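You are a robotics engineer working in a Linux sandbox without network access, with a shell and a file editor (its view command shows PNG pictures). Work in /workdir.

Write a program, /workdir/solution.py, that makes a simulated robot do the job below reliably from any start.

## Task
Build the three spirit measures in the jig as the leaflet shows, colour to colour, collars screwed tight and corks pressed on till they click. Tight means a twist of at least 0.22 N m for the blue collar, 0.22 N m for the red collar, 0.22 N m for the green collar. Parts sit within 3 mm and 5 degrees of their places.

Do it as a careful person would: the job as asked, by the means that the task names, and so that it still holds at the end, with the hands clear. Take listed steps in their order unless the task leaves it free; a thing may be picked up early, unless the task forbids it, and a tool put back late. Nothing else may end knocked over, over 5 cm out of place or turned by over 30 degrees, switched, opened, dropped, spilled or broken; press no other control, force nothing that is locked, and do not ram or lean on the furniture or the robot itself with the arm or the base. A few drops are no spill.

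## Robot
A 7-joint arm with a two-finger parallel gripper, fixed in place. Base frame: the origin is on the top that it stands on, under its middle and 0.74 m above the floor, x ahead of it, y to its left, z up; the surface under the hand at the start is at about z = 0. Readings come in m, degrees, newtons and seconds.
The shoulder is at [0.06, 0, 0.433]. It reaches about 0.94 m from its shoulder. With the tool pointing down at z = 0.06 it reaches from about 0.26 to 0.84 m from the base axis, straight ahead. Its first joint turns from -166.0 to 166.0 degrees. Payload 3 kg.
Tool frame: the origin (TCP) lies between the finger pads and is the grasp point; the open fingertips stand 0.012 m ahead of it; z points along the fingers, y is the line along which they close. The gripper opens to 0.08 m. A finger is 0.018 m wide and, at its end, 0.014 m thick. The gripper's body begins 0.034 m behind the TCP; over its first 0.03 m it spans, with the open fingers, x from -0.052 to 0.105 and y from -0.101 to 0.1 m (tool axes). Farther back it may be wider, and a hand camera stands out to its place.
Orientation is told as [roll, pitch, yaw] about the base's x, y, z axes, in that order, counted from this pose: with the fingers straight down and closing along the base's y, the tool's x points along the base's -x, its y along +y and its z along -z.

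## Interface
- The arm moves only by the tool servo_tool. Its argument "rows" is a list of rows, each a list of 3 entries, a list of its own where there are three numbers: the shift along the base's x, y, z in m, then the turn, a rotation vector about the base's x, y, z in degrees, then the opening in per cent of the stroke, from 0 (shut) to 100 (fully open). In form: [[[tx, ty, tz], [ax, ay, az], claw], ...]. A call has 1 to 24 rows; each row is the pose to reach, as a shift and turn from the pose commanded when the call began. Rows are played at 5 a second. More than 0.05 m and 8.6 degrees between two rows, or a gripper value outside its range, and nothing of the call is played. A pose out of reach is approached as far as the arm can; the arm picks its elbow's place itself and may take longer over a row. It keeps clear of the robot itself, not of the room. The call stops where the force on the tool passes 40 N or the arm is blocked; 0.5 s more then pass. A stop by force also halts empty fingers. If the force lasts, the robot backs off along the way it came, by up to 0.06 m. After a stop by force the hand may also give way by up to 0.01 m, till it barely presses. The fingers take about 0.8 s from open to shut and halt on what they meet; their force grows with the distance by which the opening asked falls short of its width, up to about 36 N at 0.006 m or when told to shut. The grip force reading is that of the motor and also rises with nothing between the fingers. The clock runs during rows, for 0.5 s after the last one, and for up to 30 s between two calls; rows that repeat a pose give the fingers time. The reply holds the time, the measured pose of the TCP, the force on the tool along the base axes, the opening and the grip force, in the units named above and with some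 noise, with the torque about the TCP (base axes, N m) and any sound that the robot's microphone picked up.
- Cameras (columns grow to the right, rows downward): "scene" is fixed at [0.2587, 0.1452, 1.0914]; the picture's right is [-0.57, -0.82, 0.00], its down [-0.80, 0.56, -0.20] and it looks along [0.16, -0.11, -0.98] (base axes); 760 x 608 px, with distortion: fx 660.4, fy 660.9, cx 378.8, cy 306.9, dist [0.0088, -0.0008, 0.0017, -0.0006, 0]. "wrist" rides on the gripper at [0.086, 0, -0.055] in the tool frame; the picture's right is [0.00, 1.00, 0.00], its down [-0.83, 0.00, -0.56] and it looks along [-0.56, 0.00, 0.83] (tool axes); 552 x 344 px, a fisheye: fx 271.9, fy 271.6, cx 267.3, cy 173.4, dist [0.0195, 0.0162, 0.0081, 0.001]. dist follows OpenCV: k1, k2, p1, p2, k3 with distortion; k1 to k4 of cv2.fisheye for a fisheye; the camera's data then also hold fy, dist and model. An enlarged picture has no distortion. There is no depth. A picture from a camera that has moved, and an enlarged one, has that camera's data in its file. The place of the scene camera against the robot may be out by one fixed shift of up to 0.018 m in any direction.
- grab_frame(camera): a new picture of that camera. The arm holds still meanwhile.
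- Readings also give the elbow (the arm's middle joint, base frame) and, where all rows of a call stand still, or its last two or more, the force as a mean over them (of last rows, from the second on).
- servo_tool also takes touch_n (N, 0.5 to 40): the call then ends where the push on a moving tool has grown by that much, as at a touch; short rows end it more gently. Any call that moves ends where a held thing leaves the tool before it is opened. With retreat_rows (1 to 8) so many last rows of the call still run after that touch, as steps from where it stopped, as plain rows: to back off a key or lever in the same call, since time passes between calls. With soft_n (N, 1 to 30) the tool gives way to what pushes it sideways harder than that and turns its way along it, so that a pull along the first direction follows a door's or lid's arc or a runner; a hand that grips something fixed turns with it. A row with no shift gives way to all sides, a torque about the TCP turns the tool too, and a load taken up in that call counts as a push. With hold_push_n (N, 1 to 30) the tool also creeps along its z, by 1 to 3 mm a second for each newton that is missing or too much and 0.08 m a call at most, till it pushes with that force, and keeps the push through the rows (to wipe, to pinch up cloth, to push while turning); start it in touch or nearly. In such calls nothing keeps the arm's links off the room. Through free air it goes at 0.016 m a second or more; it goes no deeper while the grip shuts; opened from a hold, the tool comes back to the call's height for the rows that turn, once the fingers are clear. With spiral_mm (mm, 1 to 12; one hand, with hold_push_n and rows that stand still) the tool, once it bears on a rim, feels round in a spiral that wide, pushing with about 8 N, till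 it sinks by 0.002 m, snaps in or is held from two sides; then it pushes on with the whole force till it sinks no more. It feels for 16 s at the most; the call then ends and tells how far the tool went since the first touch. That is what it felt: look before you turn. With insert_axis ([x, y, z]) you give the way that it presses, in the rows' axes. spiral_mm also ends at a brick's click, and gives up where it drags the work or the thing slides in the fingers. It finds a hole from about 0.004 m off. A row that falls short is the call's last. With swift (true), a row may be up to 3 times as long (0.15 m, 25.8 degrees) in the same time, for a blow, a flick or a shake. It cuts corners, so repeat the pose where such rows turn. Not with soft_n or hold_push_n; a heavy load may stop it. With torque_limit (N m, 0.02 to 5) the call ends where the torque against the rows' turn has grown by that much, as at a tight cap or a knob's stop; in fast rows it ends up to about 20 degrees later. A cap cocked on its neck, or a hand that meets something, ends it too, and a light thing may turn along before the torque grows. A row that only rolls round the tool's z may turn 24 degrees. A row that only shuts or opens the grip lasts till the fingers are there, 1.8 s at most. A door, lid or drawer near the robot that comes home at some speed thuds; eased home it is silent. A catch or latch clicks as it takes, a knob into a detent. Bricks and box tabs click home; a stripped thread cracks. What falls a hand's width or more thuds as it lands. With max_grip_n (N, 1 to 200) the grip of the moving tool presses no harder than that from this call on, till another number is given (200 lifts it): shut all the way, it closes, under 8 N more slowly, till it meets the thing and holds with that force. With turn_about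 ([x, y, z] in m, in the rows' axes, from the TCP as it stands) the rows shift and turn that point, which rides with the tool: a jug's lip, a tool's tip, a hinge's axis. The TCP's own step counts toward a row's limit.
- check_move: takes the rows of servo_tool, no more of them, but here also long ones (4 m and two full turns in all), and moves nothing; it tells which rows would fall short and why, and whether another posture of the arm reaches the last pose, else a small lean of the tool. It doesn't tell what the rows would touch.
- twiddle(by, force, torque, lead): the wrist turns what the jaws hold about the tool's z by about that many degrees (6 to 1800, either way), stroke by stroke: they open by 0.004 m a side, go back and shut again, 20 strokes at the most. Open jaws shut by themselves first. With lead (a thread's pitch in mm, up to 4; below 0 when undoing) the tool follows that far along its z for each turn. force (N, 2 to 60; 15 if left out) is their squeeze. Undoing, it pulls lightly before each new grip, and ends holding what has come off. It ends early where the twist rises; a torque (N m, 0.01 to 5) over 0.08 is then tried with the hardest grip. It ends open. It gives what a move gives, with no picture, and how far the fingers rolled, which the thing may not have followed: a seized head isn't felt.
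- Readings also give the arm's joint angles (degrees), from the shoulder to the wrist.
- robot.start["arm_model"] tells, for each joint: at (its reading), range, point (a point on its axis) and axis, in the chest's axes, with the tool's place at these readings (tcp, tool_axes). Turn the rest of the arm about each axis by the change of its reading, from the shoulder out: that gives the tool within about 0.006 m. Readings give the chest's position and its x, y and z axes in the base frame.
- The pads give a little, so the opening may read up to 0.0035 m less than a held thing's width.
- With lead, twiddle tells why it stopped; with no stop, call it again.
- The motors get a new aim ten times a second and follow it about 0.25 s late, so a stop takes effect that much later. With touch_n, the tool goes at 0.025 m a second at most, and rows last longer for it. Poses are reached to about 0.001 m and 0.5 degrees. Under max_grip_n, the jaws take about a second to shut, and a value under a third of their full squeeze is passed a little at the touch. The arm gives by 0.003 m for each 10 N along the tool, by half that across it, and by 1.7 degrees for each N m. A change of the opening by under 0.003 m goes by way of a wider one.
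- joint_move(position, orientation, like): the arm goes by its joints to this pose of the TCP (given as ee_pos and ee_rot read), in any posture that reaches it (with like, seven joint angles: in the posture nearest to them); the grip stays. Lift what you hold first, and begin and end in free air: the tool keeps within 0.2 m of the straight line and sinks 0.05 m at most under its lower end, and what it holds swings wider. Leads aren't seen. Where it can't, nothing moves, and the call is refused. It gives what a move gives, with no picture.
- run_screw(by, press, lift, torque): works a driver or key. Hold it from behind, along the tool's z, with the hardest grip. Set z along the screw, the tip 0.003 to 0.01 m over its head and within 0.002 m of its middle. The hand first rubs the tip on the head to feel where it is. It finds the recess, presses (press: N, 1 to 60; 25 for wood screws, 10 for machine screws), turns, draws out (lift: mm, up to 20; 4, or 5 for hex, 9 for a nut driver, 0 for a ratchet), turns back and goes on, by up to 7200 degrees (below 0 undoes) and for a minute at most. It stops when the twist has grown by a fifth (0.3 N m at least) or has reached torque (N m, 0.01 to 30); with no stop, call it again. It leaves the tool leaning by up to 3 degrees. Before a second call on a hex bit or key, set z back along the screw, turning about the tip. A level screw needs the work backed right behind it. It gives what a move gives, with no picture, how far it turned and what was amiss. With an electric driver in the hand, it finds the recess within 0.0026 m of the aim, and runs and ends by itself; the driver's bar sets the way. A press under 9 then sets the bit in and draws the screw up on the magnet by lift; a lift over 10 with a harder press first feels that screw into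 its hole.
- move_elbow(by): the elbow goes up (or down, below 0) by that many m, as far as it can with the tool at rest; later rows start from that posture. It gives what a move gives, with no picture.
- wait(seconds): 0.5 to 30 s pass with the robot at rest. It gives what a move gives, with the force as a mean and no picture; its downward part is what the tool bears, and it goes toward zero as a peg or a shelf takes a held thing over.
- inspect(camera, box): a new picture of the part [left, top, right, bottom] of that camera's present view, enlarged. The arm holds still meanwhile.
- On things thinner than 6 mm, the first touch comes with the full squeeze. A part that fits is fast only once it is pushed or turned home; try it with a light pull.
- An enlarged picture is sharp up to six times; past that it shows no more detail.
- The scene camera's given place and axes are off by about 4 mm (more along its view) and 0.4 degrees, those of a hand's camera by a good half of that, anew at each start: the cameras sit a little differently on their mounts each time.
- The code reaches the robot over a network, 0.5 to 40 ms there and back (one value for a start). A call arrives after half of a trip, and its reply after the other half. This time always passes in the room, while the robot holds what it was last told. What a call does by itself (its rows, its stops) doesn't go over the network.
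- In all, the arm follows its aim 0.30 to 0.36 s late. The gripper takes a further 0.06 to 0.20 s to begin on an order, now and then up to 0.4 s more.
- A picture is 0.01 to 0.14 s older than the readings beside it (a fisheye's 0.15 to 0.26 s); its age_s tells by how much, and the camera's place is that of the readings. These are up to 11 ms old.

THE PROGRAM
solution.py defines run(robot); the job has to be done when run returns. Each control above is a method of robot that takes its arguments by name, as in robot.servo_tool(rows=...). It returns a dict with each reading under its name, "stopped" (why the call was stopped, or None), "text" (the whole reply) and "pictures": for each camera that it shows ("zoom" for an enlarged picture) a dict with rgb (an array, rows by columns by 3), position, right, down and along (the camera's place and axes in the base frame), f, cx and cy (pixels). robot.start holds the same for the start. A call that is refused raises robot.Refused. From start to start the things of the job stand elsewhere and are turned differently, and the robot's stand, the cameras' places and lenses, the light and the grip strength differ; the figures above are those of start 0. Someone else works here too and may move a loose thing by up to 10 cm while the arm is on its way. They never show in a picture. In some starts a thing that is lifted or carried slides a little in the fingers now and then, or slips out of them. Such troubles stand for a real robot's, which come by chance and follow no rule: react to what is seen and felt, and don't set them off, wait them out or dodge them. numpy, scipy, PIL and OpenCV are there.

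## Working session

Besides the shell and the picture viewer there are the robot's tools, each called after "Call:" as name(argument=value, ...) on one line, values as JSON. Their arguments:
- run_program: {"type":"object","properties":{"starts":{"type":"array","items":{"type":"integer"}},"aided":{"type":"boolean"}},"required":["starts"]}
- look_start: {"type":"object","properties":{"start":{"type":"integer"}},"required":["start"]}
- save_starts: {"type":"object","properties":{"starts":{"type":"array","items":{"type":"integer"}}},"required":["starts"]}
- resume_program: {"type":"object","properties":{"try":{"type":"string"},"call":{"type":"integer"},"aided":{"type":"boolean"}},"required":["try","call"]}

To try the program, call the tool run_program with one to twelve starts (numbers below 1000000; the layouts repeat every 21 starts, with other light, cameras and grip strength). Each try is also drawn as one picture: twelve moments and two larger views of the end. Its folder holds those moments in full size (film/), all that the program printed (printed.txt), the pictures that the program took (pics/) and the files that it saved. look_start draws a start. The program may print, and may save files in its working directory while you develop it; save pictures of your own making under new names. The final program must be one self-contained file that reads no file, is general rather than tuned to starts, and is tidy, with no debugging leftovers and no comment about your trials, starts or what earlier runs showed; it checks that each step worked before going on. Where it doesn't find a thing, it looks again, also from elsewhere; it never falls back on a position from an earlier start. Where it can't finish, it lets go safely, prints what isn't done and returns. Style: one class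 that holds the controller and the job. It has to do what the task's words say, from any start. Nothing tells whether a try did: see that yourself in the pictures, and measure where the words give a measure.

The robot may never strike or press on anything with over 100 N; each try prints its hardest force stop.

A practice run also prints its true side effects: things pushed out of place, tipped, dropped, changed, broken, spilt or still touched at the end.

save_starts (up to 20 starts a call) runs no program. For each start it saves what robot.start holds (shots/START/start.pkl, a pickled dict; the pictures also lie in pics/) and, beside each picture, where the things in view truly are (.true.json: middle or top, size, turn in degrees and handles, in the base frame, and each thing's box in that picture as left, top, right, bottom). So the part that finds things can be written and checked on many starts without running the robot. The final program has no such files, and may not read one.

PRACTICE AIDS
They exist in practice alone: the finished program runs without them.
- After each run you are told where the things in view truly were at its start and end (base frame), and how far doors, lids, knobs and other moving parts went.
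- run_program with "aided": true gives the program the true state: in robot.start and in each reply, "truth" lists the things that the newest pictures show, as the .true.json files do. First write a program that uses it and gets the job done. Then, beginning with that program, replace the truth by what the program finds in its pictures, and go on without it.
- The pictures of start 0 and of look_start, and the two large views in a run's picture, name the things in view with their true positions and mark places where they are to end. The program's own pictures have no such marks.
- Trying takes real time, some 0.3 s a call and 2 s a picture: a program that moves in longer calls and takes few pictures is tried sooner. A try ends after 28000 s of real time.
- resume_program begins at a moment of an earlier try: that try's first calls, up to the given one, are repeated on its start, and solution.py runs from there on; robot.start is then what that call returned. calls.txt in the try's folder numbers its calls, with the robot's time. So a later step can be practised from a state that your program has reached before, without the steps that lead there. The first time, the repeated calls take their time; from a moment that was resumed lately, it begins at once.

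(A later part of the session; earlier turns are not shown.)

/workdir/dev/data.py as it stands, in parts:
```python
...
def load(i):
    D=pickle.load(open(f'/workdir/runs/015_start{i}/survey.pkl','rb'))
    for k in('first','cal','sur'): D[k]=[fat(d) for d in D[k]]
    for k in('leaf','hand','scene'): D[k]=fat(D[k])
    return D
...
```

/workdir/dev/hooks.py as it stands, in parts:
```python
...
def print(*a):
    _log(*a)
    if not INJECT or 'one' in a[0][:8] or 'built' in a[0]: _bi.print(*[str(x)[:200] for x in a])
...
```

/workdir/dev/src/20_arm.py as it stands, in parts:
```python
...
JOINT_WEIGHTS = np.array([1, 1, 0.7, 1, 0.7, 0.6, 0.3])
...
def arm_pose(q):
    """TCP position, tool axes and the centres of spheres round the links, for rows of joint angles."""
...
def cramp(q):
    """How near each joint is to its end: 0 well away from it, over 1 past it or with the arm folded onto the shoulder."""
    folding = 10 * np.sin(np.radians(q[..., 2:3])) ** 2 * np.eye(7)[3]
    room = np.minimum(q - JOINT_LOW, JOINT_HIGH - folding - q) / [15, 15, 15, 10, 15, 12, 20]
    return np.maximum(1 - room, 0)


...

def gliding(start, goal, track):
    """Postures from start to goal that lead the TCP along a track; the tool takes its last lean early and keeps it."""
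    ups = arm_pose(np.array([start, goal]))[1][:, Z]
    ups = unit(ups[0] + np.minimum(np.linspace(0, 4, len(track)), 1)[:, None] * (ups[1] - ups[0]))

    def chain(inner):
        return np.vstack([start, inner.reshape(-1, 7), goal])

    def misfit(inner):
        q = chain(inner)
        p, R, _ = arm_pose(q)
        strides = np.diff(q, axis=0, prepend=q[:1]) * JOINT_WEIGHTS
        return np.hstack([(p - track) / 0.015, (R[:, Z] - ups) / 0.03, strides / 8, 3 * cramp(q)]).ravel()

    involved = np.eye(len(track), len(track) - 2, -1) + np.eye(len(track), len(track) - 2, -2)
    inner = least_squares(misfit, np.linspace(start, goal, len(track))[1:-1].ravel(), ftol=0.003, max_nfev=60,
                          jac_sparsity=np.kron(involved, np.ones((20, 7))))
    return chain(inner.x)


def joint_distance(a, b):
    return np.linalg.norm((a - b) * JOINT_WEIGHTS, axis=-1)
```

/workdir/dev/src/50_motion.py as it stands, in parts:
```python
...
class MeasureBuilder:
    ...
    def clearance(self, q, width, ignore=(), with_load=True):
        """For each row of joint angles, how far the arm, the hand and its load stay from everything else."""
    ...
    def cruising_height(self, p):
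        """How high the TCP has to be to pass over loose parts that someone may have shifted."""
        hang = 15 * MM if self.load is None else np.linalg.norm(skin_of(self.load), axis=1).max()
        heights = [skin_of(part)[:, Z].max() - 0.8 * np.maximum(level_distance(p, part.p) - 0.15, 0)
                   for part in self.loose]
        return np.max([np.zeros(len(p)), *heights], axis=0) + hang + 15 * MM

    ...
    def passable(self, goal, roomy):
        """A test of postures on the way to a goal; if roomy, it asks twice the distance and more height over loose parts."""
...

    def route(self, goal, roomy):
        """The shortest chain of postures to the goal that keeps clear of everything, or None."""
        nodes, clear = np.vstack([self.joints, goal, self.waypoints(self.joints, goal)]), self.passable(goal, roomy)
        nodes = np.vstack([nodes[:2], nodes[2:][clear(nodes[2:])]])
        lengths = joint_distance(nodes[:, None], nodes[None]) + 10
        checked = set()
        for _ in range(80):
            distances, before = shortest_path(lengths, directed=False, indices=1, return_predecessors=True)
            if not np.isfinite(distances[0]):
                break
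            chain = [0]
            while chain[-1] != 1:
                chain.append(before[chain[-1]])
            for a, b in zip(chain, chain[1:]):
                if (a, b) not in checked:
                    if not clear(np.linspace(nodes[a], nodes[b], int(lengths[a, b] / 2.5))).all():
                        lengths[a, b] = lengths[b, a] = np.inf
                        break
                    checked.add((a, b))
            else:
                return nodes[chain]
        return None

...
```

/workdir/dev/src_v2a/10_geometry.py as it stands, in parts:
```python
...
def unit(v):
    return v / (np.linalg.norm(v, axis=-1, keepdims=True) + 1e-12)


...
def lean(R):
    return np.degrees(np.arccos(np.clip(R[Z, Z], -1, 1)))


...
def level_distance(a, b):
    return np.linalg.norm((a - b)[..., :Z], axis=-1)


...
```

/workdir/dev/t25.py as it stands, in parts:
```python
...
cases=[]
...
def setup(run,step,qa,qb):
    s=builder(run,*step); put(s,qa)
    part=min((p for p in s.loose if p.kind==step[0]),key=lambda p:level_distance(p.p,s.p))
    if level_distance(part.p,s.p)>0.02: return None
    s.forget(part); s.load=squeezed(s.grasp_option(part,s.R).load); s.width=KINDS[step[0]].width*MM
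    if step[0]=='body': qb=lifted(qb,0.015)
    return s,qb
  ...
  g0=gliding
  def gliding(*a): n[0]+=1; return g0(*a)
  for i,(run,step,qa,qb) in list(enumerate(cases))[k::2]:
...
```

```bash
cd /workdir/dev; cat /tmp/a0.txt /tmp/a1.txt | sort -n | grep NONE | cut -c1-170; cat /tmp/a0.txt /tmp/a1.txt | sort -n | grep -v NONE | awk 'NR%4==0' | cut -c1-170
```

```text
0 start25 body blue NONE [ 87.   8.  10. 152.  -4.  20.  -8.] [ 114.    9.  -68.  157. -157.  -23.  -36.] 1.7s
1 start25 body red NONE [ 83.  29.  -3. 114.   2.  37. -65.] [ 106.    9.  -85.  156. -156.  -27.  -43.] 1.9s
2 start25 body green NONE [110.  18.   2. 136.  25.  68.  16.] [ 26.   8. -20. 148.  11.  69.   2.] 0.9s
3 start25 seal blue NONE [ 52.  30.   0. 150.   3.   0.  25.] [  3.  10.  61. 158. 152. -19.  85.] 0.8s
12 start25 spacer red NONE [  -7.   24.  -16.  163. -106.    5.   43.] [  27.    0.  -19.  161. -146.  -22. -119.] 0.6s
13 start25 collar blue NONE [ -26.   32.   -8.  146. -124.   -5. -119.] [ 103.   10.  -57.  157. -153.  -19. -164.] 0.9s
14 start25 collar red NONE [ -6.  39.  -1. 124.   2.  17. -92.] [-36.  10.  75. 157. 153. -23. -71.] 1.6s
16 start25 cork blue NONE [  7.  42.   0. 115.   0.  23. -95.] [-11.  10.  75. 158. 152. -22.   4.] 1.2s
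20 start26 body red NONE [  3.  46.  -1.  83.   1.  51. -23.] [ -50.   15.   55.  144.  154.  -29. -171.] 1.0s
21 start26 body green NONE [   7.   29.    7.  117.   -6.   35. -185.] [ -70.   10.   60.  153.  156.  -23. -157.] 1.9s
27 start26 plunger green NONE [ 18.  37.   3. 124.  -5.  18.   1.] [  40.   12.  -67.  154. -151.  -24.   31.] 1.3s
33 start26 collar red NONE [  -7.   30.   14.  157. -131.    9.  -68.] [  39.   17.  -49.  143. -152.  -28.  -59.] 0.6s
36 start26 cork red NONE [-40.  30.  -5. 143.  20.   7.  91.] [-40.  14.  44. 143. 160. -29.  76.] 1.2s
37 start26 cork green NONE [ -7.  33.  -8. 137.  22.  11.  31.] [-74.  12.  65. 154. 151. -23.  22.] 1.0s
39 start27 body red NONE [ 48.  29.   3. 113.  -2.  38.  22.] [  -9.   14.   61.  146.  154.  -29. -159.] 1.4s
40 start27 body green NONE [  85.   -2.    7.  168.    1.   15. -113.] [  85.    9.  -66.  156. -156.  -23.  -48.] 1.2s
46 start27 tube blue NONE [  -6.   23.  -11.  155. -119.   -5.   25.] [ 54.  -6.   1. 164.   0.  22.  -5.] 0.9s
50 start27 collar red NONE [-35.  28.  -2. 163.  -4. -11. -80.] [ -3.  16.  55. 147. 150. -27. -41.] 1.1s
52 start27 cork red NONE [ 16.  28.  -2. 148.  14.   3.  -5.] [ -9.  15.  61. 147. 151. -29. -83.] 1.1s
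53 start30 body red NONE [  60.   63.    4.   56.   -5.   50. -176.] [ 64.   7.   0. 146. -26.  29. -69.] 0.5s
63 start30 collar blue NONE [ 30.  30.  -8. 153. 124.   5.  19.] [ 71.  22.  -3. 130.   2.  28.  16.] 1.4s
69 start1 body green NONE [ 70.  19.  -3. 134.   2.  27.  16.] [   9.   17.   44.  146.  150.  -25. -161.] 3.3s
77 start1 tube red NONE [ 32.  20.  -7. 163. 143.   4.  52.] [ 56.  -8.   0. 163.   0.  25.  16.] 0.9s
78 start1 tube green NONE [  3.  29.  -3. 134.  37.  22.  46.] [ 49. -13.  -4. 167.  -3.  38.  -2.] 0.4s
80 start1 collar blue NONE [ 15.  29. -15. 159. 135.  10.   7.] [ 62.  11.   1. 148.   0.  22.  13.] 1.1s
82 start1 collar green NONE [  13.   28.    8.  164.   18.  -12. -137.] [   7.   17.   46.  146.  149.  -25. -140.] 1.1s
85 start1 cork green NONE [   0.   28.   -2.  149.   16.    3. -167.] [   0.   17.   53.  146.  150.  -27. -131.] 0.9s
88 start3 body green NONE [  9.  35.  -3. 105.   3.  40.   4.] [ -44.   15.   43.  149.  152.  -23. -152.] 1.6s
94 start3 plunger green NONE [ 31.  35.   3. 129.  -6.  15.  19.] [  39.   15.  -57.  149. -150.  -26.   61.] 0.8s
96 start3 tube red NONE [-57.  24.  17. 154. 114.  -7.  25.] [   0.   17.  -12.  134.   30.   84. -167.] 0.9s
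97 start3 tube green NONE [ -43.   28.  -15.  154.   33.   -7. -149.] [ -4. -15.  -4. 170.  -6.  37.  -8.] 0.8s
100 start3 collar red NONE [ -59.   30.    7.  153. -122.    4. -140.] [   3.   -4.    2.  167.    0.   17. -161.] 0.7s
107 start7 body green NONE [ -14.   10.   -2.  148.    1.   21. -167.] [  15.   10.  -53.  156. -154.  -20.  -69.] 1.6s
113 start7 plunger green NONE [-5. 59.  4. 80. -5. 42. 91.] [  36.   11.  -75.  157. -152.  -23.   61.] 1.2s
114 start7 tube blue NONE [ -15.   20.   10.  166. -148.    6.  -38.] [  5.  -9.  -2. 168.  -1.  21. -11.] 0.8s
119 start7 collar red NONE [-44.  29.  -9. 157. 142.   7.  76.] [-59.  14.  57. 149. 151. -26.  79.] 0.7s
122 start7 cork red NONE [-51.  32.  -5. 139.  15.  10.  70.] [-68.  14.  67. 150. 152. -28.  79.] 1.2s
123 start7 cork green NONE [-26.  28.  -4. 149.  30.   4.  31.] [-94.  11.  73. 157. 152. -22.  91.] 1.2s
132 start8 plunger green NONE [ 73.  28.   2. 149. -16.   3. -41.] [  89.   16.  -52.  146. -151.  -27.  -38.] 0.8s
135 start8 tube green NONE [ 15.  31.  -7. 131.  46.  22.  55.] [  19.   15.    9.  141.   23.   79. -167.] 0.7s
136 start8 spacer red NONE [ -35.   28.   10.  150.  111.   -5. -161.] [  52.   -4.    4.  163.    1.   20. -185.] 0.9s
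141 start8 cork green NONE [ 61.  34. -12. 134.  30.  14.  94.] [  12.   11.   13.  151.   35.   64. -164.] 0.7s
7 start25 plunger red tries 0 n 12 tilt 0.9 zmax 0.22 zmed 0.12 stride 11 bare 0.85 0.1s
11 start25 tube green tries 0 n 10 tilt 8.8 zmax 0.28 zmed 0.25 stride 45 bare 0.70 0.7s
22 start26 seal blue tries 0 n 8 tilt 0.6 zmax 0.19 zmed 0.19 stride 15 bare 0.71 0.2s
26 start26 plunger red tries 0 n 13 tilt 0.4 zmax 0.22 zmed 0.09 stride 12 bare 0.78 0.1s
31 start26 spacer red tries 0 n 7 tilt 2.4 zmax 0.22 zmed 0.21 stride 31 bare 0.39 0.2s
41 start27 seal blue tries 0 n 7 tilt 0.4 zmax 0.19 zmed 0.19 stride 16 bare 0.61 0.2s
45 start27 plunger red tries 0 n 12 tilt 1.2 zmax 0.22 zmed 0.12 stride 9 bare 0.76 0.2s
51 start27 cork blue tries 0 n 6 tilt 0.6 zmax 0.20 zmed 0.19 stride 18 bare 0.40 0.1s
57 start30 seal green tries 0 n 14 tilt 1.0 zmax 0.19 zmed 0.14 stride 14 bare 0.77 0.3s
61 start30 tube red tries 0 n 12 tilt 3.0 zmax 0.24 zmed 0.20 stride 22 bare 0.73 0.3s
66 start30 cork red tries 0 n 15 tilt 0.6 zmax 0.21 zmed 0.20 stride 8 bare 0.74 0.4s
71 start1 seal red tries 0 n 13 tilt 0.4 zmax 0.21 zmed 0.17 stride 11 bare 0.81 0.2s
75 start1 plunger green tries 0 n 20 tilt 1.4 zmax 0.21 zmed 0.09 stride 16 bare 0.86 0.5s
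83 start1 cork blue tries 0 n 17 tilt 0.5 zmax 0.20 zmed 0.08 stride 13 bare 0.88 0.2s
89 start3 seal blue tries 0 n 7 tilt 0.2 zmax 0.19 zmed 0.15 stride 8 bare 0.61 0.1s
93 start3 plunger red tries 0 n 7 tilt 0.8 zmax 0.22 zmed 0.19 stride 16 bare 0.61 0.1s
101 start3 collar green tries 0 n 10 tilt 4.0 zmax 0.21 zmed 0.20 stride 44 bare 0.74 0.5s
105 start7 body blue tries 0 n 14 tilt 11.8 zmax 0.26 zmed 0.23 stride 53 bare 0.46 0.9s
110 start7 seal green tries 0 n 17 tilt 0.3 zmax 0.19 zmed 0.16 stride 11 bare 0.83 0.5s
116 start7 tube green tries 0 n 14 tilt 6.6 zmax 0.28 zmed 0.25 stride 38 bare 0.69 1.1s
121 start7 cork blue tries 0 n 12 tilt 1.5 zmax 0.20 zmed 0.15 stride 9 bare 0.82 0.3s
128 start8 seal red tries 0 n 14 tilt 46.4 zmax 0.20 zmed 0.18 stride 19 bare 0.59 0.3s
133 start8 tube blue tries 0 n 9 tilt 0.5 zmax 0.22 zmed 0.17 stride 8 bare 0.71 0.1s
139 start8 collar green tries 0 n 9 tilt 4.9 zmax 0.21 zmed 0.20 stride 42 bare 0.67 0.5s
```

```bash
cd /workdir/dev; cat > t26.py <<'E'
from t25 import *
for i in map(int,sys.argv[1:]):
    run,step,qa,qb=cases[i]; s,goal=setup(run,step,qa,qb)
    end, clear = arm_pose(goal[None])[0][0], s.passable(goal, roomy=False)
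    lane = s.lane(end)
    r = np.r_[0, np.cumsum(level_distance(lane[1:], lane[:-1]) + 1e-6)]
    steps = np.linspace(0, r[-1], int(max(r[-1] / 0.04, joint_distance(s.joints, goal) / 10)) + 3)
    track = np.column_stack([np.interp(steps, r, lane[:, i]) for i in (X, Y, Z)])
    print('=====',i,run,step,qa,goal.round(),s.p,end,'tilts',lean(-s.R).round(),lean(-arm_pose(goal[None])[1][0]).round())
    for plateau, extra in ((0.05, 0), (0.25, 0.06)):
        ramps = [p[Z] + extra - 0.8 * np.maximum(level_distance(track, p) - plateau, 0) for p in (s.p, end)]
        track[:, Z] = np.max([*ramps, s.cruising_height(track)], axis=0)
        c = gliding(s.joints, goal, track); p,R,_=arm_pose(c)
        ok=clear(np.vstack(np.linspace(c[:-1], c[1:], 3, False))).reshape(3,-1).all(0)
        g=s.clearance(c,s.width)
        for k in range(len(c)): print(c[k].round(),(p[k]*1e3).round(),((p[k]-track[k])*1e3).round(),'tilt %.0f cramp %.2f gap %.0f'%(lean(R[k]@s.load.R),cramp(c[k]).max(),g[k]*1e3),ok[min(k,len(ok)-1)])
        print(); break
E
python t26.py 0 2 14 46 96 135
```

```text
===== 0 031_start25 ('body', 'blue') [ 87.   8.  10. 152.  -4.  20.  -8.] [ 114.    9.  -68.  157. -157.  -23.  -36.] [0.003 0.419 0.196] [0.193 0.179 0.206] tilts 0.0 2.0
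[ 87.   8.  10. 152.  -4.  20.  -8.] [  3. 419. 196.] [  0.   0. -72.] tilt 0 cramp 0.00 gap 66 True
[ 87.  -3.   8. 154.  -0.  28.  -1.] [ 24. 414. 250.] [-0.  4. -8.] tilt 1 cramp 0.00 gap 77 True
[ 86.  -4.   6. 156.  -0.  27.   5.] [ 46. 401. 247.] [0. 1. 0.] tilt 1 cramp 0.00 gap 81 True
[ 86.  -6.   3. 158.  -1.  26.  12.] [ 68. 392. 248.] [ 0.  1. -0.] tilt 1 cramp 0.00 gap 89 True
[ 85.  -7.   1. 160.  -2.  26.  18.] [ 90. 383. 247.] [ 0.  1. -1.] tilt 1 cramp 0.00 gap 89 True
[ 84.  -7.  -2. 161.  -3.  25.  25.] [111. 374. 244.] [-0.  1. -1.] tilt 1 cramp 0.00 gap 83 True
[ 83.  -6.  -4. 163.  -5.  23.  32.] [124. 361. 230.] [ 1.  7. -2.] tilt 1 cramp 0.18 gap 76 True
[ 83.  -3.  -6. 165.  -8.  18.  38.] [135. 346. 210.] [ 4. 13. -6.] tilt 2 cramp 0.38 gap 67 True
[ 81.   3.  -9. 167. -26.   9.  39.] [143. 324. 175.] [  3.  14. -23.] tilt 5 cramp 0.64 gap 44 True
[ 80.  11. -20. 166. -66.  -3.  36.] [145. 292. 145.] [ -4.   4. -38.] tilt 5 cramp 0.62 gap 30 False
[  88.   16.  -35.  160. -103.  -12.   30.] [155. 262. 144.] [ -3.  -4. -30.] tilt 4 cramp 0.28 gap 9 False
[  97.   16.  -46.  156. -128.  -18.   21.] [167. 240. 167.] [  0.  -5. -22.] tilt 3 cramp 0.08 gap 14 False
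[ 103.   13.  -53.  155. -142.  -21.    6.] [176. 221. 186.] [  1.  -2. -20.] tilt 2 cramp 0.30 gap 9 False
[ 108.   12.  -60.  156. -148.  -22.  -13.] [184. 204. 194.] [  0.   3. -12.] tilt 1 cramp 0.38 gap -7 False
[ 114.    9.  -68.  157. -157.  -23.  -36.] [193. 179. 206.] [0. 0. 0.] tilt 1 cramp 0.81 gap 9 False

===== 2 031_start25 ('body', 'green') [110.  18.   2. 136.  25.  68.  16.] [ 26.   8. -20. 148.  11.  69.   2.] [-0.139  0.307  0.194] [0.331 0.047 0.209] tilts 46.0 45.0
[110.  18.   2. 136.  25.  68.  16.] [-139.  307.  194.] [0. 0. 0.] tilt 0 cramp 0.00 gap 22 True
[106.  17.   1. 137.  25.  68.  15.] [-104.  318.  192.] [-0.  1. -2.] tilt 0 cramp 0.00 gap 44 True
[101.  19.  -0. 138.  25.  65.  13.] [-69. 327. 175.] [-0.  1. -0.] tilt 0 cramp 0.00 gap 60 True
[ 97.  22.  -1. 138.  26.  63.  12.] [-33. 335. 157.] [ 0. -1.  2.] tilt 0 cramp 0.00 gap 47 True
[ 92.  21.  -3. 138.  27.  64.  12.] [  2. 346. 164.] [-0.  0. -0.] tilt 0 cramp 0.00 gap 46 True
[ 87.  20.  -4. 137.  28.  65.  13.] [ 37. 356. 172.] [-0.  1. -1.] tilt 0 cramp 0.00 gap 39 True
[ 82.  21.  -5. 136.  30.  66.  14.] [ 72. 365. 173.] [ 0.  0. -0.] tilt 0 cramp 0.00 gap 38 True
[ 78.  21.  -6. 135.  32.  66.  15.] [107. 374. 173.] [-0.  0. -0.] tilt 0 cramp 0.00 gap 26 False
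[ 73.  22.  -6. 133.  34.  66.  16.] [142. 383. 173.] [-0.  0. -0.] tilt 0 cramp 0.00 gap 22 False
[ 68.  23.  -7. 131.  37.  66.  18.] [177. 392. 174.] [-1. -1.  1.] tilt 1 cramp 0.00 gap 41 True
[ 64.  23.  -7. 131.  38.  66.  19.] [204. 386. 175.] [-1. -2.  1.] tilt 1 cramp 0.00 gap 63 True
[ 61.  22.  -7. 134.  35.  66.  16.] [218. 354. 174.] [-0. -0.  0.] tilt 0 cramp 0.00 gap 63 True
[ 58.  20.  -7. 137.  31.  65.  14.] [230. 320. 174.] [-0. -0.  1.] tilt 0 cramp 0.00 gap 52 True
[ 55.  17.  -8. 140.  28.  66.  12.] [243. 286. 180.] [0. 0. 0.] tilt 0 cramp 0.00 gap 47 True
[ 51.  14.  -9. 143.  24.  66.  10.] [256. 253. 190.] [ 1.  1. -1.] tilt 0 cramp 0.00 gap 31 True
[ 47.  13. -10. 146.  21.  66.   8.] [268. 218. 191.] [ 0.  0. -0.] tilt 0 cramp 0.00 gap 31 False
[ 43.  12. -12. 147.  19.  66.   6.] [281. 184. 191.] [ 0.  0. -0.] tilt 0 cramp 0.00 gap 6 False
[ 39.  11. -14. 149.  17.  66.   5.] [293. 150. 191.] [ 0.  0. -0.] tilt 0 cramp 0.00 gap -2 False
[ 35.  10. -16. 149.  15.  66.   3.] [306. 115. 192.] [ 0. -0.  2.] tilt 0 cramp 0.00 gap 11 False
[ 30.   8. -18. 149.  12.  68.   3.] [319.  82. 207.] [ 1.  0. -2.] tilt 0 cramp 0.00 gap 36 True
[ 26.   8. -20. 148.  11.  69.   2.] [331.  47. 209.] [0. 0. 0.] tilt 0 cramp 0.00 gap 62 True

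===== 14 031_start25 ('collar', 'red') [ -6.  39.  -1. 124.   2.  17. -92.] [-36.  10.  75. 157. 153. -23. -71.] [ 0.598 -0.069  0.077] [0.26  0.114 0.208] tilts 0.0 1.0
[ -6.  39.  -1. 124.   2.  17. -92.] [598. -69.  77.] [0. 0. 0.] tilt 0 cramp 0.00 gap 78 True
[ -1.  38.  -2. 127.   6.  15. -93.] [584. -39.  76.] [ 1. -0. -1.] tilt 0 cramp 0.00 gap 75 True
[  4.  37.  -3. 130.  11.  13. -94.] [570.  -8.  71.] [0. 0. 0.] tilt 0 cramp 0.00 gap 72 True
[  9.  37.  -4. 132.  15.  11. -95.] [556.  22.  71.] [ 0.  0. -0.] tilt 1 cramp 0.00 gap 62 True
[ 14.  36.  -5. 134.  19.  10. -97.] [542.  52.  71.] [ 0.  0. -0.] tilt 1 cramp 0.00 gap 52 True
[ 20.  35.  -6. 136.  24.   9. -99.] [527.  82.  70.] [ 0.  0. -0.] tilt 1 cramp 0.00 gap 37 True
[  25.   35.   -6.  137.   28.    8. -101.] [513. 112.  70.] [ 0. -0. -1.] tilt 1 cramp 0.00 gap 32 True
[  30.   35.   -6.  138.   33.    8. -103.] [497. 141.  69.] [-1. -1. -2.] tilt 1 cramp 0.00 gap 42 True
[  32.   35.   -4.  139.   41.    5. -105.] [477. 165.  65.] [-8. -7. -5.] tilt 2 cramp 0.00 gap 42 True
[  27.   33.    5.  144.   62.   -2. -106.] [437. 154.  68.] [-16. -11. -20.] tilt 4 cramp 0.00 gap 46 False
[  14.   32.   22.  144.   94.  -13. -107.] [397. 147.  88.] [-24.  -9. -27.] tilt 5 cramp 0.00 gap 7 False
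[   3.   30.   34.  142.  119.  -20. -106.] [373. 143. 124.] [-16.  -5. -17.] tilt 3 cramp 0.23 gap 8 False
[  -5.   24.   41.  145.  132.  -22. -103.] [347. 135. 158.] [ -9.  -5. -10.] tilt 2 cramp 0.41 gap 31 True
[-14.  18.  51. 149. 140. -23. -96.] [317. 127. 184.] [ -7.  -4. -11.] tilt 2 cramp 0.47 gap 33 False
[-25.  13.  62. 154. 146. -22. -85.] [288. 119. 198.] [ -4.  -3. -10.] tilt 1 cramp 0.46 gap 11 False
[-36.  10.  75. 157. 153. -23. -71.] [260. 114. 208.] [0. 0. 0.] tilt 1 cramp 0.53 gap 24 False

===== 46 031_start27 ('tube', 'blue') [  -6.   23.  -11.  155. -119.   -5.   25.] [ 54.  -6.   1. 164.   0.  22.  -5.] [ 0.322 -0.005  0.106] [0.265 0.292 0.224] tilts 0.0 0.0
[  -6.   23.  -11.  155. -119.   -5.   25.] [322.  -5. 106.] [ 0.  0. -3.] tilt 0 cramp 0.00 gap 41 True
[  -3.   22.   -9.  157. -106.   -4.   22.] [330.  26. 107.] [-0.  0. -2.] tilt 0 cramp 0.00 gap 30 False
[  1.  21.  -7. 159. -92.  -2.  19.] [339.  57. 107.] [ 1.  0. -2.] tilt 0 cramp 0.00 gap -10 False
[  4.  22.  -3. 159. -78.  -1.  17.] [348.  88. 103.] [2. 0. 7.] tilt 1 cramp 0.00 gap -1 False
[  7.  20.   1. 160. -62.   0.  14.] [355. 119. 110.] [1. 0. 2.] tilt 0 cramp 0.00 gap 11 False
[ 10.  17.   5. 161. -46.   3.  12.] [362. 150. 123.] [-0.  0. -3.] tilt 0 cramp 0.00 gap -0 False
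[ 14.  15.   9. 160. -30.   6.   9.] [369. 181. 136.] [-1.  0. -5.] tilt 1 cramp 0.00 gap 36 True
[ 20.  13.  10. 158. -18.  10.   7.] [377. 212. 150.] [-1.  0. -3.] tilt 1 cramp 0.00 gap 39 True
[ 26.  12.   9. 156.  -9.  13.   4.] [379. 239. 164.] [-4. -2.  3.] tilt 0 cramp 0.00 gap 50 True
[ 33.   6.   7. 158.  -4.  16.   2.] [353. 254. 187.] [ 0.  0. -0.] tilt 0 cramp 0.00 gap 63 True
[ 40.  -0.   5. 160.  -1.  20.  -0.] [325. 268. 210.] [ 1.  1. -3.] tilt 0 cramp 0.00 gap 42 True
[ 47.  -4.   3. 162.   0.  22.  -3.] [297. 282. 222.] [ 2.  3. -2.] tilt 0 cramp 0.10 gap 20 True
[ 54.  -6.   1. 164.   0.  22.  -5.] [265. 292. 224.] [0. 0. 0.] tilt 0 cramp 0.30 gap 21 True

===== 96 022_start3 ('tube', 'red') [-57.  24.  17. 154. 114.  -7.  25.] [   0.   17.  -12.  134.   30.   84. -167.] [ 0.217 -0.224  0.105] [0.405 0.018 0.234] tilts 0.0 57.0
[-57.  24.  17. 154. 114.  -7.  25.] [ 217. -224.  105.] [0. 0. 0.] tilt 0 cramp 0.00 gap 41 True
[-27.  30.   5. 154. 114. -15.  18.] [ 215. -188.   99.] [ 0.  2. -6.] tilt 16 cramp 0.00 gap 25 False
[  3.  42.  -4. 153. 115. -21.  24.] [ 208. -156.   90.] [-5. -1. -5.] tilt 32 cramp 0.34 gap -4 False
[ 29.  54.  -6. 153. 117. -26.  30.] [ 200. -133.   87.] [-11. -12.   1.] tilt 48 cramp 0.75 gap -17 False
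[ 38.  56.  -7. 155. 116. -28.  29.] [ 204. -132.  103.] [ -5. -46.   7.] tilt 52 cramp 0.90 gap -27 False
[   9.   33.  -32.  158.   58.   64. -196.] [222. -23.  96.] [ 15.  29. -10.] tilt 55 cramp 0.64 gap -10 False
[   6.   28.  -26.  159.   44.   61. -193.] [211. -13. 113.] [6. 4. 2.] tilt 57 cramp 0.49 gap -10 False
[   6.   25.  -16.  160.   38.   57. -189.] [207.  19. 114.] [3. 2. 2.] tilt 58 cramp 0.31 gap -11 False
[   7.   24.   -8.  160.   35.   56. -186.] [205.  50. 114.] [ 3. -2.  6.] tilt 58 cramp 0.16 gap 0 False
[   6.   20.  -10.  158.   32.   61. -182.] [236.  47. 135.] [ 1. -0. -0.] tilt 58 cramp 0.00 gap -5 False
[   5.   17.  -11.  154.   29.   67. -178.] [270.  41. 162.] [ 1.  0. -1.] tilt 58 cramp 0.00 gap -2 False
[   4.   14.  -12.  150.   28.   73. -174.] [304.  35. 189.] [ 1.  0. -1.] tilt 58 cramp 0.00 gap 28 True
[   3.   13.  -12.  145.   27.   78. -171.] [338.  30. 216.] [ 1.  0. -2.] tilt 58 cramp 0.00 gap 35 True
[   1.   14.  -12.  140.   28.   82. -169.] [372.  24. 232.] [ 1.  0. -2.] tilt 58 cramp 0.00 gap 42 True
[   0.   17.  -12.  134.   30.   84. -167.] [405.  18. 234.] [0. 0. 0.] tilt 57 cramp 0.00 gap 25 True

===== 135 025_start8 ('tube', 'green') [ 15.  31.  -7. 131.  46.  22.  55.] [  19.   15.    9.  141.   23.   79. -167.] [0.561 0.056 0.111] [0.277 0.206 0.219] tilts 12.0 58.0
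[ 15.  31.  -7. 131.  46.  22.  55.] [561.  56. 111.] [0. 0. 0.] tilt 1 cramp 0.00 gap 15 False
[ 41.  38. -23. 137.  57.   3.  12.] [535.  36.  95.] [  2.  -2. -16.] tilt 25 cramp 0.00 gap -11 False
[ 62.  54. -29. 137.  79. -18.  17.] [509.  19.  98.] [ 3. -2. -1.] tilt 53 cramp 0.04 gap 14 False
[ 79.  68. -32. 134.  97. -23.  15.] [484.  34. 103.] [ 4. -6.  8.] tilt 69 cramp 0.48 gap -9 False
[ 83.  66. -34. 133. 112. -21.  -0.] [467.  44. 113.] [ 12. -17.  17.] tilt 67 cramp 0.31 gap -34 False
[  50.   42.  -47.  148.  112.   82. -166.] [444.  99. 108.] [14. 17.  6.] tilt 68 cramp 0.00 gap 24 True
[  42.   35.  -43.  148.   93.   81. -174.] [405. 104. 128.] [1. 2. 1.] tilt 70 cramp 0.00 gap 39 True
[  38.   27.  -37.  147.   75.   76. -174.] [380. 124. 152.] [ 1.  0. -1.] tilt 70 cramp 0.00 gap 63 True
[  33.   20.  -28.  146.   58.   74. -171.] [355. 144. 178.] [ 1.  0. -2.] tilt 71 cramp 0.00 gap 53 True
[  28.   16.  -17.  145.   44.   76. -168.] [330. 166. 204.] [ 1.  1. -3.] tilt 71 cramp 0.00 gap 33 False
[  24.   14.   -4.  143.   33.   78. -167.] [303. 186. 217.] [ 1.  1. -2.] tilt 70 cramp 0.00 gap 25 True
[  19.   15.    9.  141.   23.   79. -167.] [277. 206. 219.] [0. 0. 0.] tilt 70 cramp 0.00 gap 33 True
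```

```bash
cd /workdir/dev; cat ed.py; python - <<'E'
from ed import *
import re
p='src/20_arm.py'; t=open(p).read()
a=t.index('def gliding'); b=t.index('def joint_distance')
t=t[:a]+'''def gliding(chain, track):
    """A chain of postures bent so that the TCP follows a track; the tool takes its last lean early and keeps it."""
    first, last = arm_pose(chain[[0, -1]])[1][:, :, Z]
    aims = unit(first + np.minimum(np.linspace(0, 4, len(chain)), 1)[:, None] * (last - first))

    def whole(inner):
        return np.vstack([chain[0], inner.reshape(-1, 7), chain[-1]])

    def misfit(inner):
        q = whole(inner)
        p, R, _ = arm_pose(q)
        strides = np.diff(q, axis=0, prepend=q[:1]) * JOINT_WEIGHTS
        return np.hstack([(p - track) / 0.015, (R[:, :, Z] - aims) / 0.03, strides / 8, 3 * cramp(q)]).ravel()

    involved = np.eye(len(chain), len(chain) - 2, -1) + np.eye(len(chain), len(chain) - 2, -2)
    return whole(least_squares(misfit, chain[1:-1].ravel(), ftol=0.003, max_nfev=60,
                               jac_sparsity=np.kron(involved, np.ones((20, 7)))).x)


'''+t[b:]
open(p,'w').write(t)
p='src/50_motion.py'; t=open(p).read()
a=t.index('        for plateau, extra in'); b=t.index('    def route(')
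t=t[:a]+'''        ramps = [p[Z] - 0.8 * np.maximum(level_distance(track, p) - 0.05, 0) for p in (self.p, end)]
        track[:, Z] = np.max([*ramps, self.cruising_height(track)], axis=0)
        chain = np.linspace(self.joints, goal, len(track))
        for _ in range(8):
            chain = gliding(chain, track)
            blocked = ~np.all([clear(q) for q in np.linspace(chain[:-1], chain[1:], 3, endpoint=False)], axis=0)
            if not blocked.any():
                return chain if cramp(chain[1:]).max() <= 1 else None
            track[:, Z] += 0.025 * np.minimum(np.convolve(blocked, [0.5, 1, 1, 0.5])[1:-1], 1)
        return None

'''+t[b:]
open(p,'w').write(t)
E
cat data.py | head -30; sed -i 's/  def gliding(\*a): n\[0\]+=1; return g0(\*a)/  def gliding(*a): n[0]+=1; return g0(*a)\n  MeasureBuilder.carrying_route.__globals__["gliding"]=gliding/' t25.py
python t25.py 0 > /tmp/a0.txt & python t25.py 1 > /tmp/a1.txt; wait; cat /tmp/a0.txt /tmp/a1.txt | sort -n | grep NONE | cut -c1-170; cat /tmp/a0.txt /tmp/a1.txt | sort -n | grep -v NONE | awk 'NR%3==0' | cut -c1-170
```

```text
def sub(p,*pairs):
    p='/workdir/dev/'+p; s=open(p).read()
    for a,b in pairs:
        assert s.count(a)==1,(p,a,s.count(a))
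        s=s.replace(a,b)
    open(p,'w').write(s)
def between(p,a,b,new):
    p='/workdir/dev/'+p; s=open(p).read(); i=s.index(a); j=s.index(b,i+1); open(p,'w').write(s[:i]+new+s[j:])
import sys,glob,pickle,os,time,json
src=''.join(open(f).read() for f in sorted(glob.glob('/workdir/dev/src/*.py')))
exec(compile(src,'all','exec'))
from util import save,tile
def fat(d):
    if d is None: return None
    v=make_view(dict(rgb=d['rgb'],position=d['eye'],right=d['axes'][:,0],down=d['axes'][:,1],along=d['axes'][:,2],f=d['focal'][0],fy=d['focal'][1],cx=d['centre'][0],cy=d['centre'][1],model=d['model'],dist=d['dist']),d['hand']); return v
def load(i):
    D=pickle.load(open(f'/workdir/runs/015_start{i}/survey.pkl','rb'))
    for k in('first','cal','sur'): D[k]=[fat(d) for d in D[k]]
    for k in('leaf','hand','scene'): D[k]=fat(D[k])
    return D
def draw(view,thing,spacing=1.2*MM,im=None,others=(),col=(255,255,0)):
    _,uv,n=edges_in_view(view,thing,spacing,others)
    if im is None: im=view.rgb.astype(np.uint8).copy()
    for u in uv: cv2.circle(im,tuple(np.round(u).astype(int)),0,col,-1)
    return im
CAM_EYE=np.array([.086,0,-.055]); a_=np.radians(34.1); CAM_AXES=np.array([[0,1,0],[-np.cos(a_),0,-np.sin(a_)],[-np.sin(a_),0,np.cos(a_)]]).T
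def retool(v):
    p,R,_=v.hand; return changed(v,eye=p+R@CAM_EYE,axes=R@CAM_AXES)
0 start25 body blue NONE [ 87.   8.  10. 152.  -4.  20.  -8.] [ 114.    9.  -68.  157. -157.  -23.  -36.] 1.5s
1 start25 body red NONE [ 83.  29.  -3. 114.   2.  37. -65.] [ 106.    9.  -85.  156. -156.  -27.  -43.] 1.2s
3 start25 seal blue NONE [ 52.  30.   0. 150.   3.   0.  25.] [  3.  10.  61. 158. 152. -19.  85.] 1.5s
6 start25 plunger blue NONE [  7.  26.  13. 151. -45.  19.   4.] [  62.   10.  -24.  153. -154.  -29. -161.] 0.9s
12 start25 spacer red NONE [  -7.   24.  -16.  163. -106.    5.   43.] [  27.    0.  -19.  161. -146.  -22. -119.] 1.0s
13 start25 collar blue NONE [ -26.   32.   -8.  146. -124.   -5. -119.] [ 103.   10.  -57.  157. -153.  -19. -164.] 1.6s
14 start25 collar red NONE [ -6.  39.  -1. 124.   2.  17. -92.] [-36.  10.  75. 157. 153. -23. -71.] 1.7s
18 start25 cork green NONE [ -1.  29.   6. 148. -36.   5.  -2.] [  59.   14.  -57.  150. -150.  -25.   61.] 2.1s
20 start26 body red NONE [  3.  46.  -1.  83.   1.  51. -23.] [ -50.   15.   55.  144.  154.  -29. -171.] 2.5s
27 start26 plunger green NONE [ 18.  37.   3. 124.  -5.  18.   1.] [  40.   12.  -67.  154. -151.  -24.   31.] 1.5s
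33 start26 collar red NONE [  -7.   30.   14.  157. -131.    9.  -68.] [  39.   17.  -49.  143. -152.  -28.  -59.] 1.1s
39 start27 body red NONE [ 48.  29.   3. 113.  -2.  38.  22.] [  -9.   14.   61.  146.  154.  -29. -159.] 2.3s
40 start27 body green NONE [  85.   -2.    7.  168.    1.   15. -113.] [  85.    9.  -66.  156. -156.  -23.  -48.] 2.4s
46 start27 tube blue NONE [  -6.   23.  -11.  155. -119.   -5.   25.] [ 54.  -6.   1. 164.   0.  22.  -5.] 2.2s
69 start1 body green NONE [ 70.  19.  -3. 134.   2.  27.  16.] [   9.   17.   44.  146.  150.  -25. -161.] 3.6s
77 start1 tube red NONE [ 32.  20.  -7. 163. 143.   4.  52.] [ 56.  -8.   0. 163.   0.  25.  16.] 2.5s
78 start1 tube green NONE [  3.  29.  -3. 134.  37.  22.  46.] [ 49. -13.  -4. 167.  -3.  38.  -2.] 1.4s
80 start1 collar blue NONE [ 15.  29. -15. 159. 135.  10.   7.] [ 62.  11.   1. 148.   0.  22.  13.] 2.4s
88 start3 body green NONE [  9.  35.  -3. 105.   3.  40.   4.] [ -44.   15.   43.  149.  152.  -23. -152.] 3.4s
97 start3 tube green NONE [ -43.   28.  -15.  154.   33.   -7. -149.] [ -4. -15.  -4. 170.  -6.  37.  -8.] 1.7s
100 start3 collar red NONE [ -59.   30.    7.  153. -122.    4. -140.] [   3.   -4.    2.  167.    0.   17. -161.] 1.8s
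104 start3 cork green NONE [-65.  46.  12. 110.  74.  37.  37.] [-30.   7.   7. 152.  25.  64.  13.] 1.3s
105 start7 body blue NONE [ -3.  20.  45. 142. 149. -27.  88.] [  4.  -2.  -0. 167.   0.  14.  13.] 0.8s
107 start7 body green NONE [ -14.   10.   -2.  148.    1.   21. -167.] [  15.   10.  -53.  156. -154.  -20.  -69.] 2.0s
110 start7 seal green NONE [ 14.  66.  -3.  72. -64.  47. -59.] [-25.   5. -15. 158.  21.  63.   7.] 1.4s
113 start7 plunger green NONE [-5. 59.  4. 80. -5. 42. 91.] [  36.   11.  -75.  157. -152.  -23.   61.] 1.9s
135 start8 tube green NONE [ 15.  31.  -7. 131.  46.  22.  55.] [  19.   15.    9.  141.   23.   79. -167.] 1.2s
136 start8 spacer red NONE [ -35.   28.   10.  150.  111.   -5. -161.] [  52.   -4.    4.  163.    1.   20. -185.] 2.8s
5 start25 seal green tries 4 n 18 tilt 7.5 zmax 0.20 zmed 0.13 stride 9 bare 0.84 0.8s
9 start25 tube blue tries 2 n 10 tilt 9.8 zmax 0.23 zmed 0.17 stride 11 bare 0.67 0.2s
15 start25 collar green tries 4 n 15 tilt 5.6 zmax 0.20 zmed 0.16 stride 30 bare 0.71 1.3s
21 start26 body green tries 4 n 18 tilt 18.9 zmax 0.23 zmed 0.19 stride 75 bare 0.75 1.8s
24 start26 seal green tries 8 n 17 tilt 54.0 zmax 0.26 zmed 0.23 stride 33 bare 0.75 1.7s
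28 start26 tube blue tries 4 n 15 tilt 22.1 zmax 0.27 zmed 0.18 stride 27 bare 0.64 1.0s
31 start26 spacer red tries 2 n 7 tilt 10.8 zmax 0.22 zmed 0.20 stride 22 bare 0.33 0.2s
35 start26 cork blue tries 3 n 11 tilt 1.0 zmax 0.20 zmed 0.17 stride 11 bare 0.77 0.4s
41 start27 seal blue tries 3 n 7 tilt 2.5 zmax 0.22 zmed 0.20 stride 14 bare 0.61 0.4s
44 start27 plunger blue tries 1 n 8 tilt 0.8 zmax 0.21 zmed 0.17 stride 10 bare 0.57 0.1s
48 start27 spacer red tries 1 n 8 tilt 0.8 zmax 0.22 zmed 0.17 stride 12 bare 0.71 0.1s
51 start27 cork blue tries 1 n 6 tilt 0.6 zmax 0.20 zmed 0.19 stride 18 bare 0.40 0.1s
54 start30 body green tries 1 n 10 tilt 1.1 zmax 0.21 zmed 0.19 stride 9 bare 0.70 0.2s
57 start30 seal green tries 8 n 14 tilt 53.1 zmax 0.25 zmed 0.21 stride 28 bare 0.77 1.3s
60 start30 tube blue tries 1 n 11 tilt 8.0 zmax 0.23 zmed 0.16 stride 10 bare 0.77 0.2s
63 start30 collar blue tries 6 n 18 tilt 3.4 zmax 0.21 zmed 0.14 stride 24 bare 0.82 2.1s
66 start30 cork red tries 2 n 15 tilt 0.5 zmax 0.21 zmed 0.11 stride 6 bare 0.74 0.4s
70 start1 seal blue tries 1 n 9 tilt 14.9 zmax 0.19 zmed 0.13 stride 16 bare 0.71 0.2s
73 start1 plunger blue tries 1 n 10 tilt 1.0 zmax 0.20 zmed 0.17 stride 10 bare 0.56 0.1s
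76 start1 tube blue tries 1 n 10 tilt 1.0 zmax 0.22 zmed 0.14 stride 9 bare 0.81 0.2s
82 start1 collar green tries 5 n 12 tilt 6.4 zmax 0.20 zmed 0.18 stride 46 bare 0.67 1.3s
85 start1 cork green tries 2 n 13 tilt 2.8 zmax 0.20 zmed 0.12 stride 21 bare 0.81 0.6s
89 start3 seal blue tries 1 n 7 tilt 0.7 zmax 0.19 zmed 0.15 stride 8 bare 0.61 0.1s
92 start3 plunger blue tries 1 n 6 tilt 0.4 zmax 0.21 zmed 0.21 stride 20 bare 0.27 0.1s
95 start3 tube blue tries 1 n 12 tilt 0.2 zmax 0.22 zmed 0.11 stride 8 bare 0.79 0.2s
99 start3 collar blue tries 2 n 10 tilt 0.3 zmax 0.19 zmed 0.15 stride 8 bare 0.78 0.4s
103 start3 cork red tries 1 n 13 tilt 1.0 zmax 0.22 zmed 0.12 stride 9 bare 0.83 0.2s
109 start7 seal red tries 6 n 14 tilt 31.2 zmax 0.23 zmed 0.21 stride 32 bare 0.82 1.1s
114 start7 tube blue tries 2 n 13 tilt 4.3 zmax 0.25 zmed 0.14 stride 27 bare 0.58 0.4s
117 start7 spacer red tries 2 n 7 tilt 9.4 zmax 0.22 zmed 0.21 stride 18 bare 0.33 0.3s
120 start7 collar green tries 3 n 11 tilt 2.3 zmax 0.19 zmed 0.14 stride 17 bare 0.77 0.5s
123 start7 cork green tries 8 n 15 tilt 10.5 zmax 0.22 zmed 0.21 stride 53 bare 0.57 2.2s
127 start8 seal blue tries 1 n 7 tilt 9.3 zmax 0.19 zmed 0.16 stride 24 bare 0.67 0.2s
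130 start8 plunger blue tries 1 n 5 tilt 2.6 zmax 0.20 zmed 0.19 stride 21 bare 0.25 0.1s
133 start8 tube blue tries 1 n 9 tilt 0.4 zmax 0.22 zmed 0.17 stride 8 bare 0.71 0.2s
138 start8 collar red tries 2 n 9 tilt 0.9 zmax 0.22 zmed 0.13 stride 11 bare 0.75 0.4s
141 start8 cork green tries 1 n 13 tilt 51.8 zmax 0.19 zmed 0.15 stride 18 bare 0.72 0.3s
```

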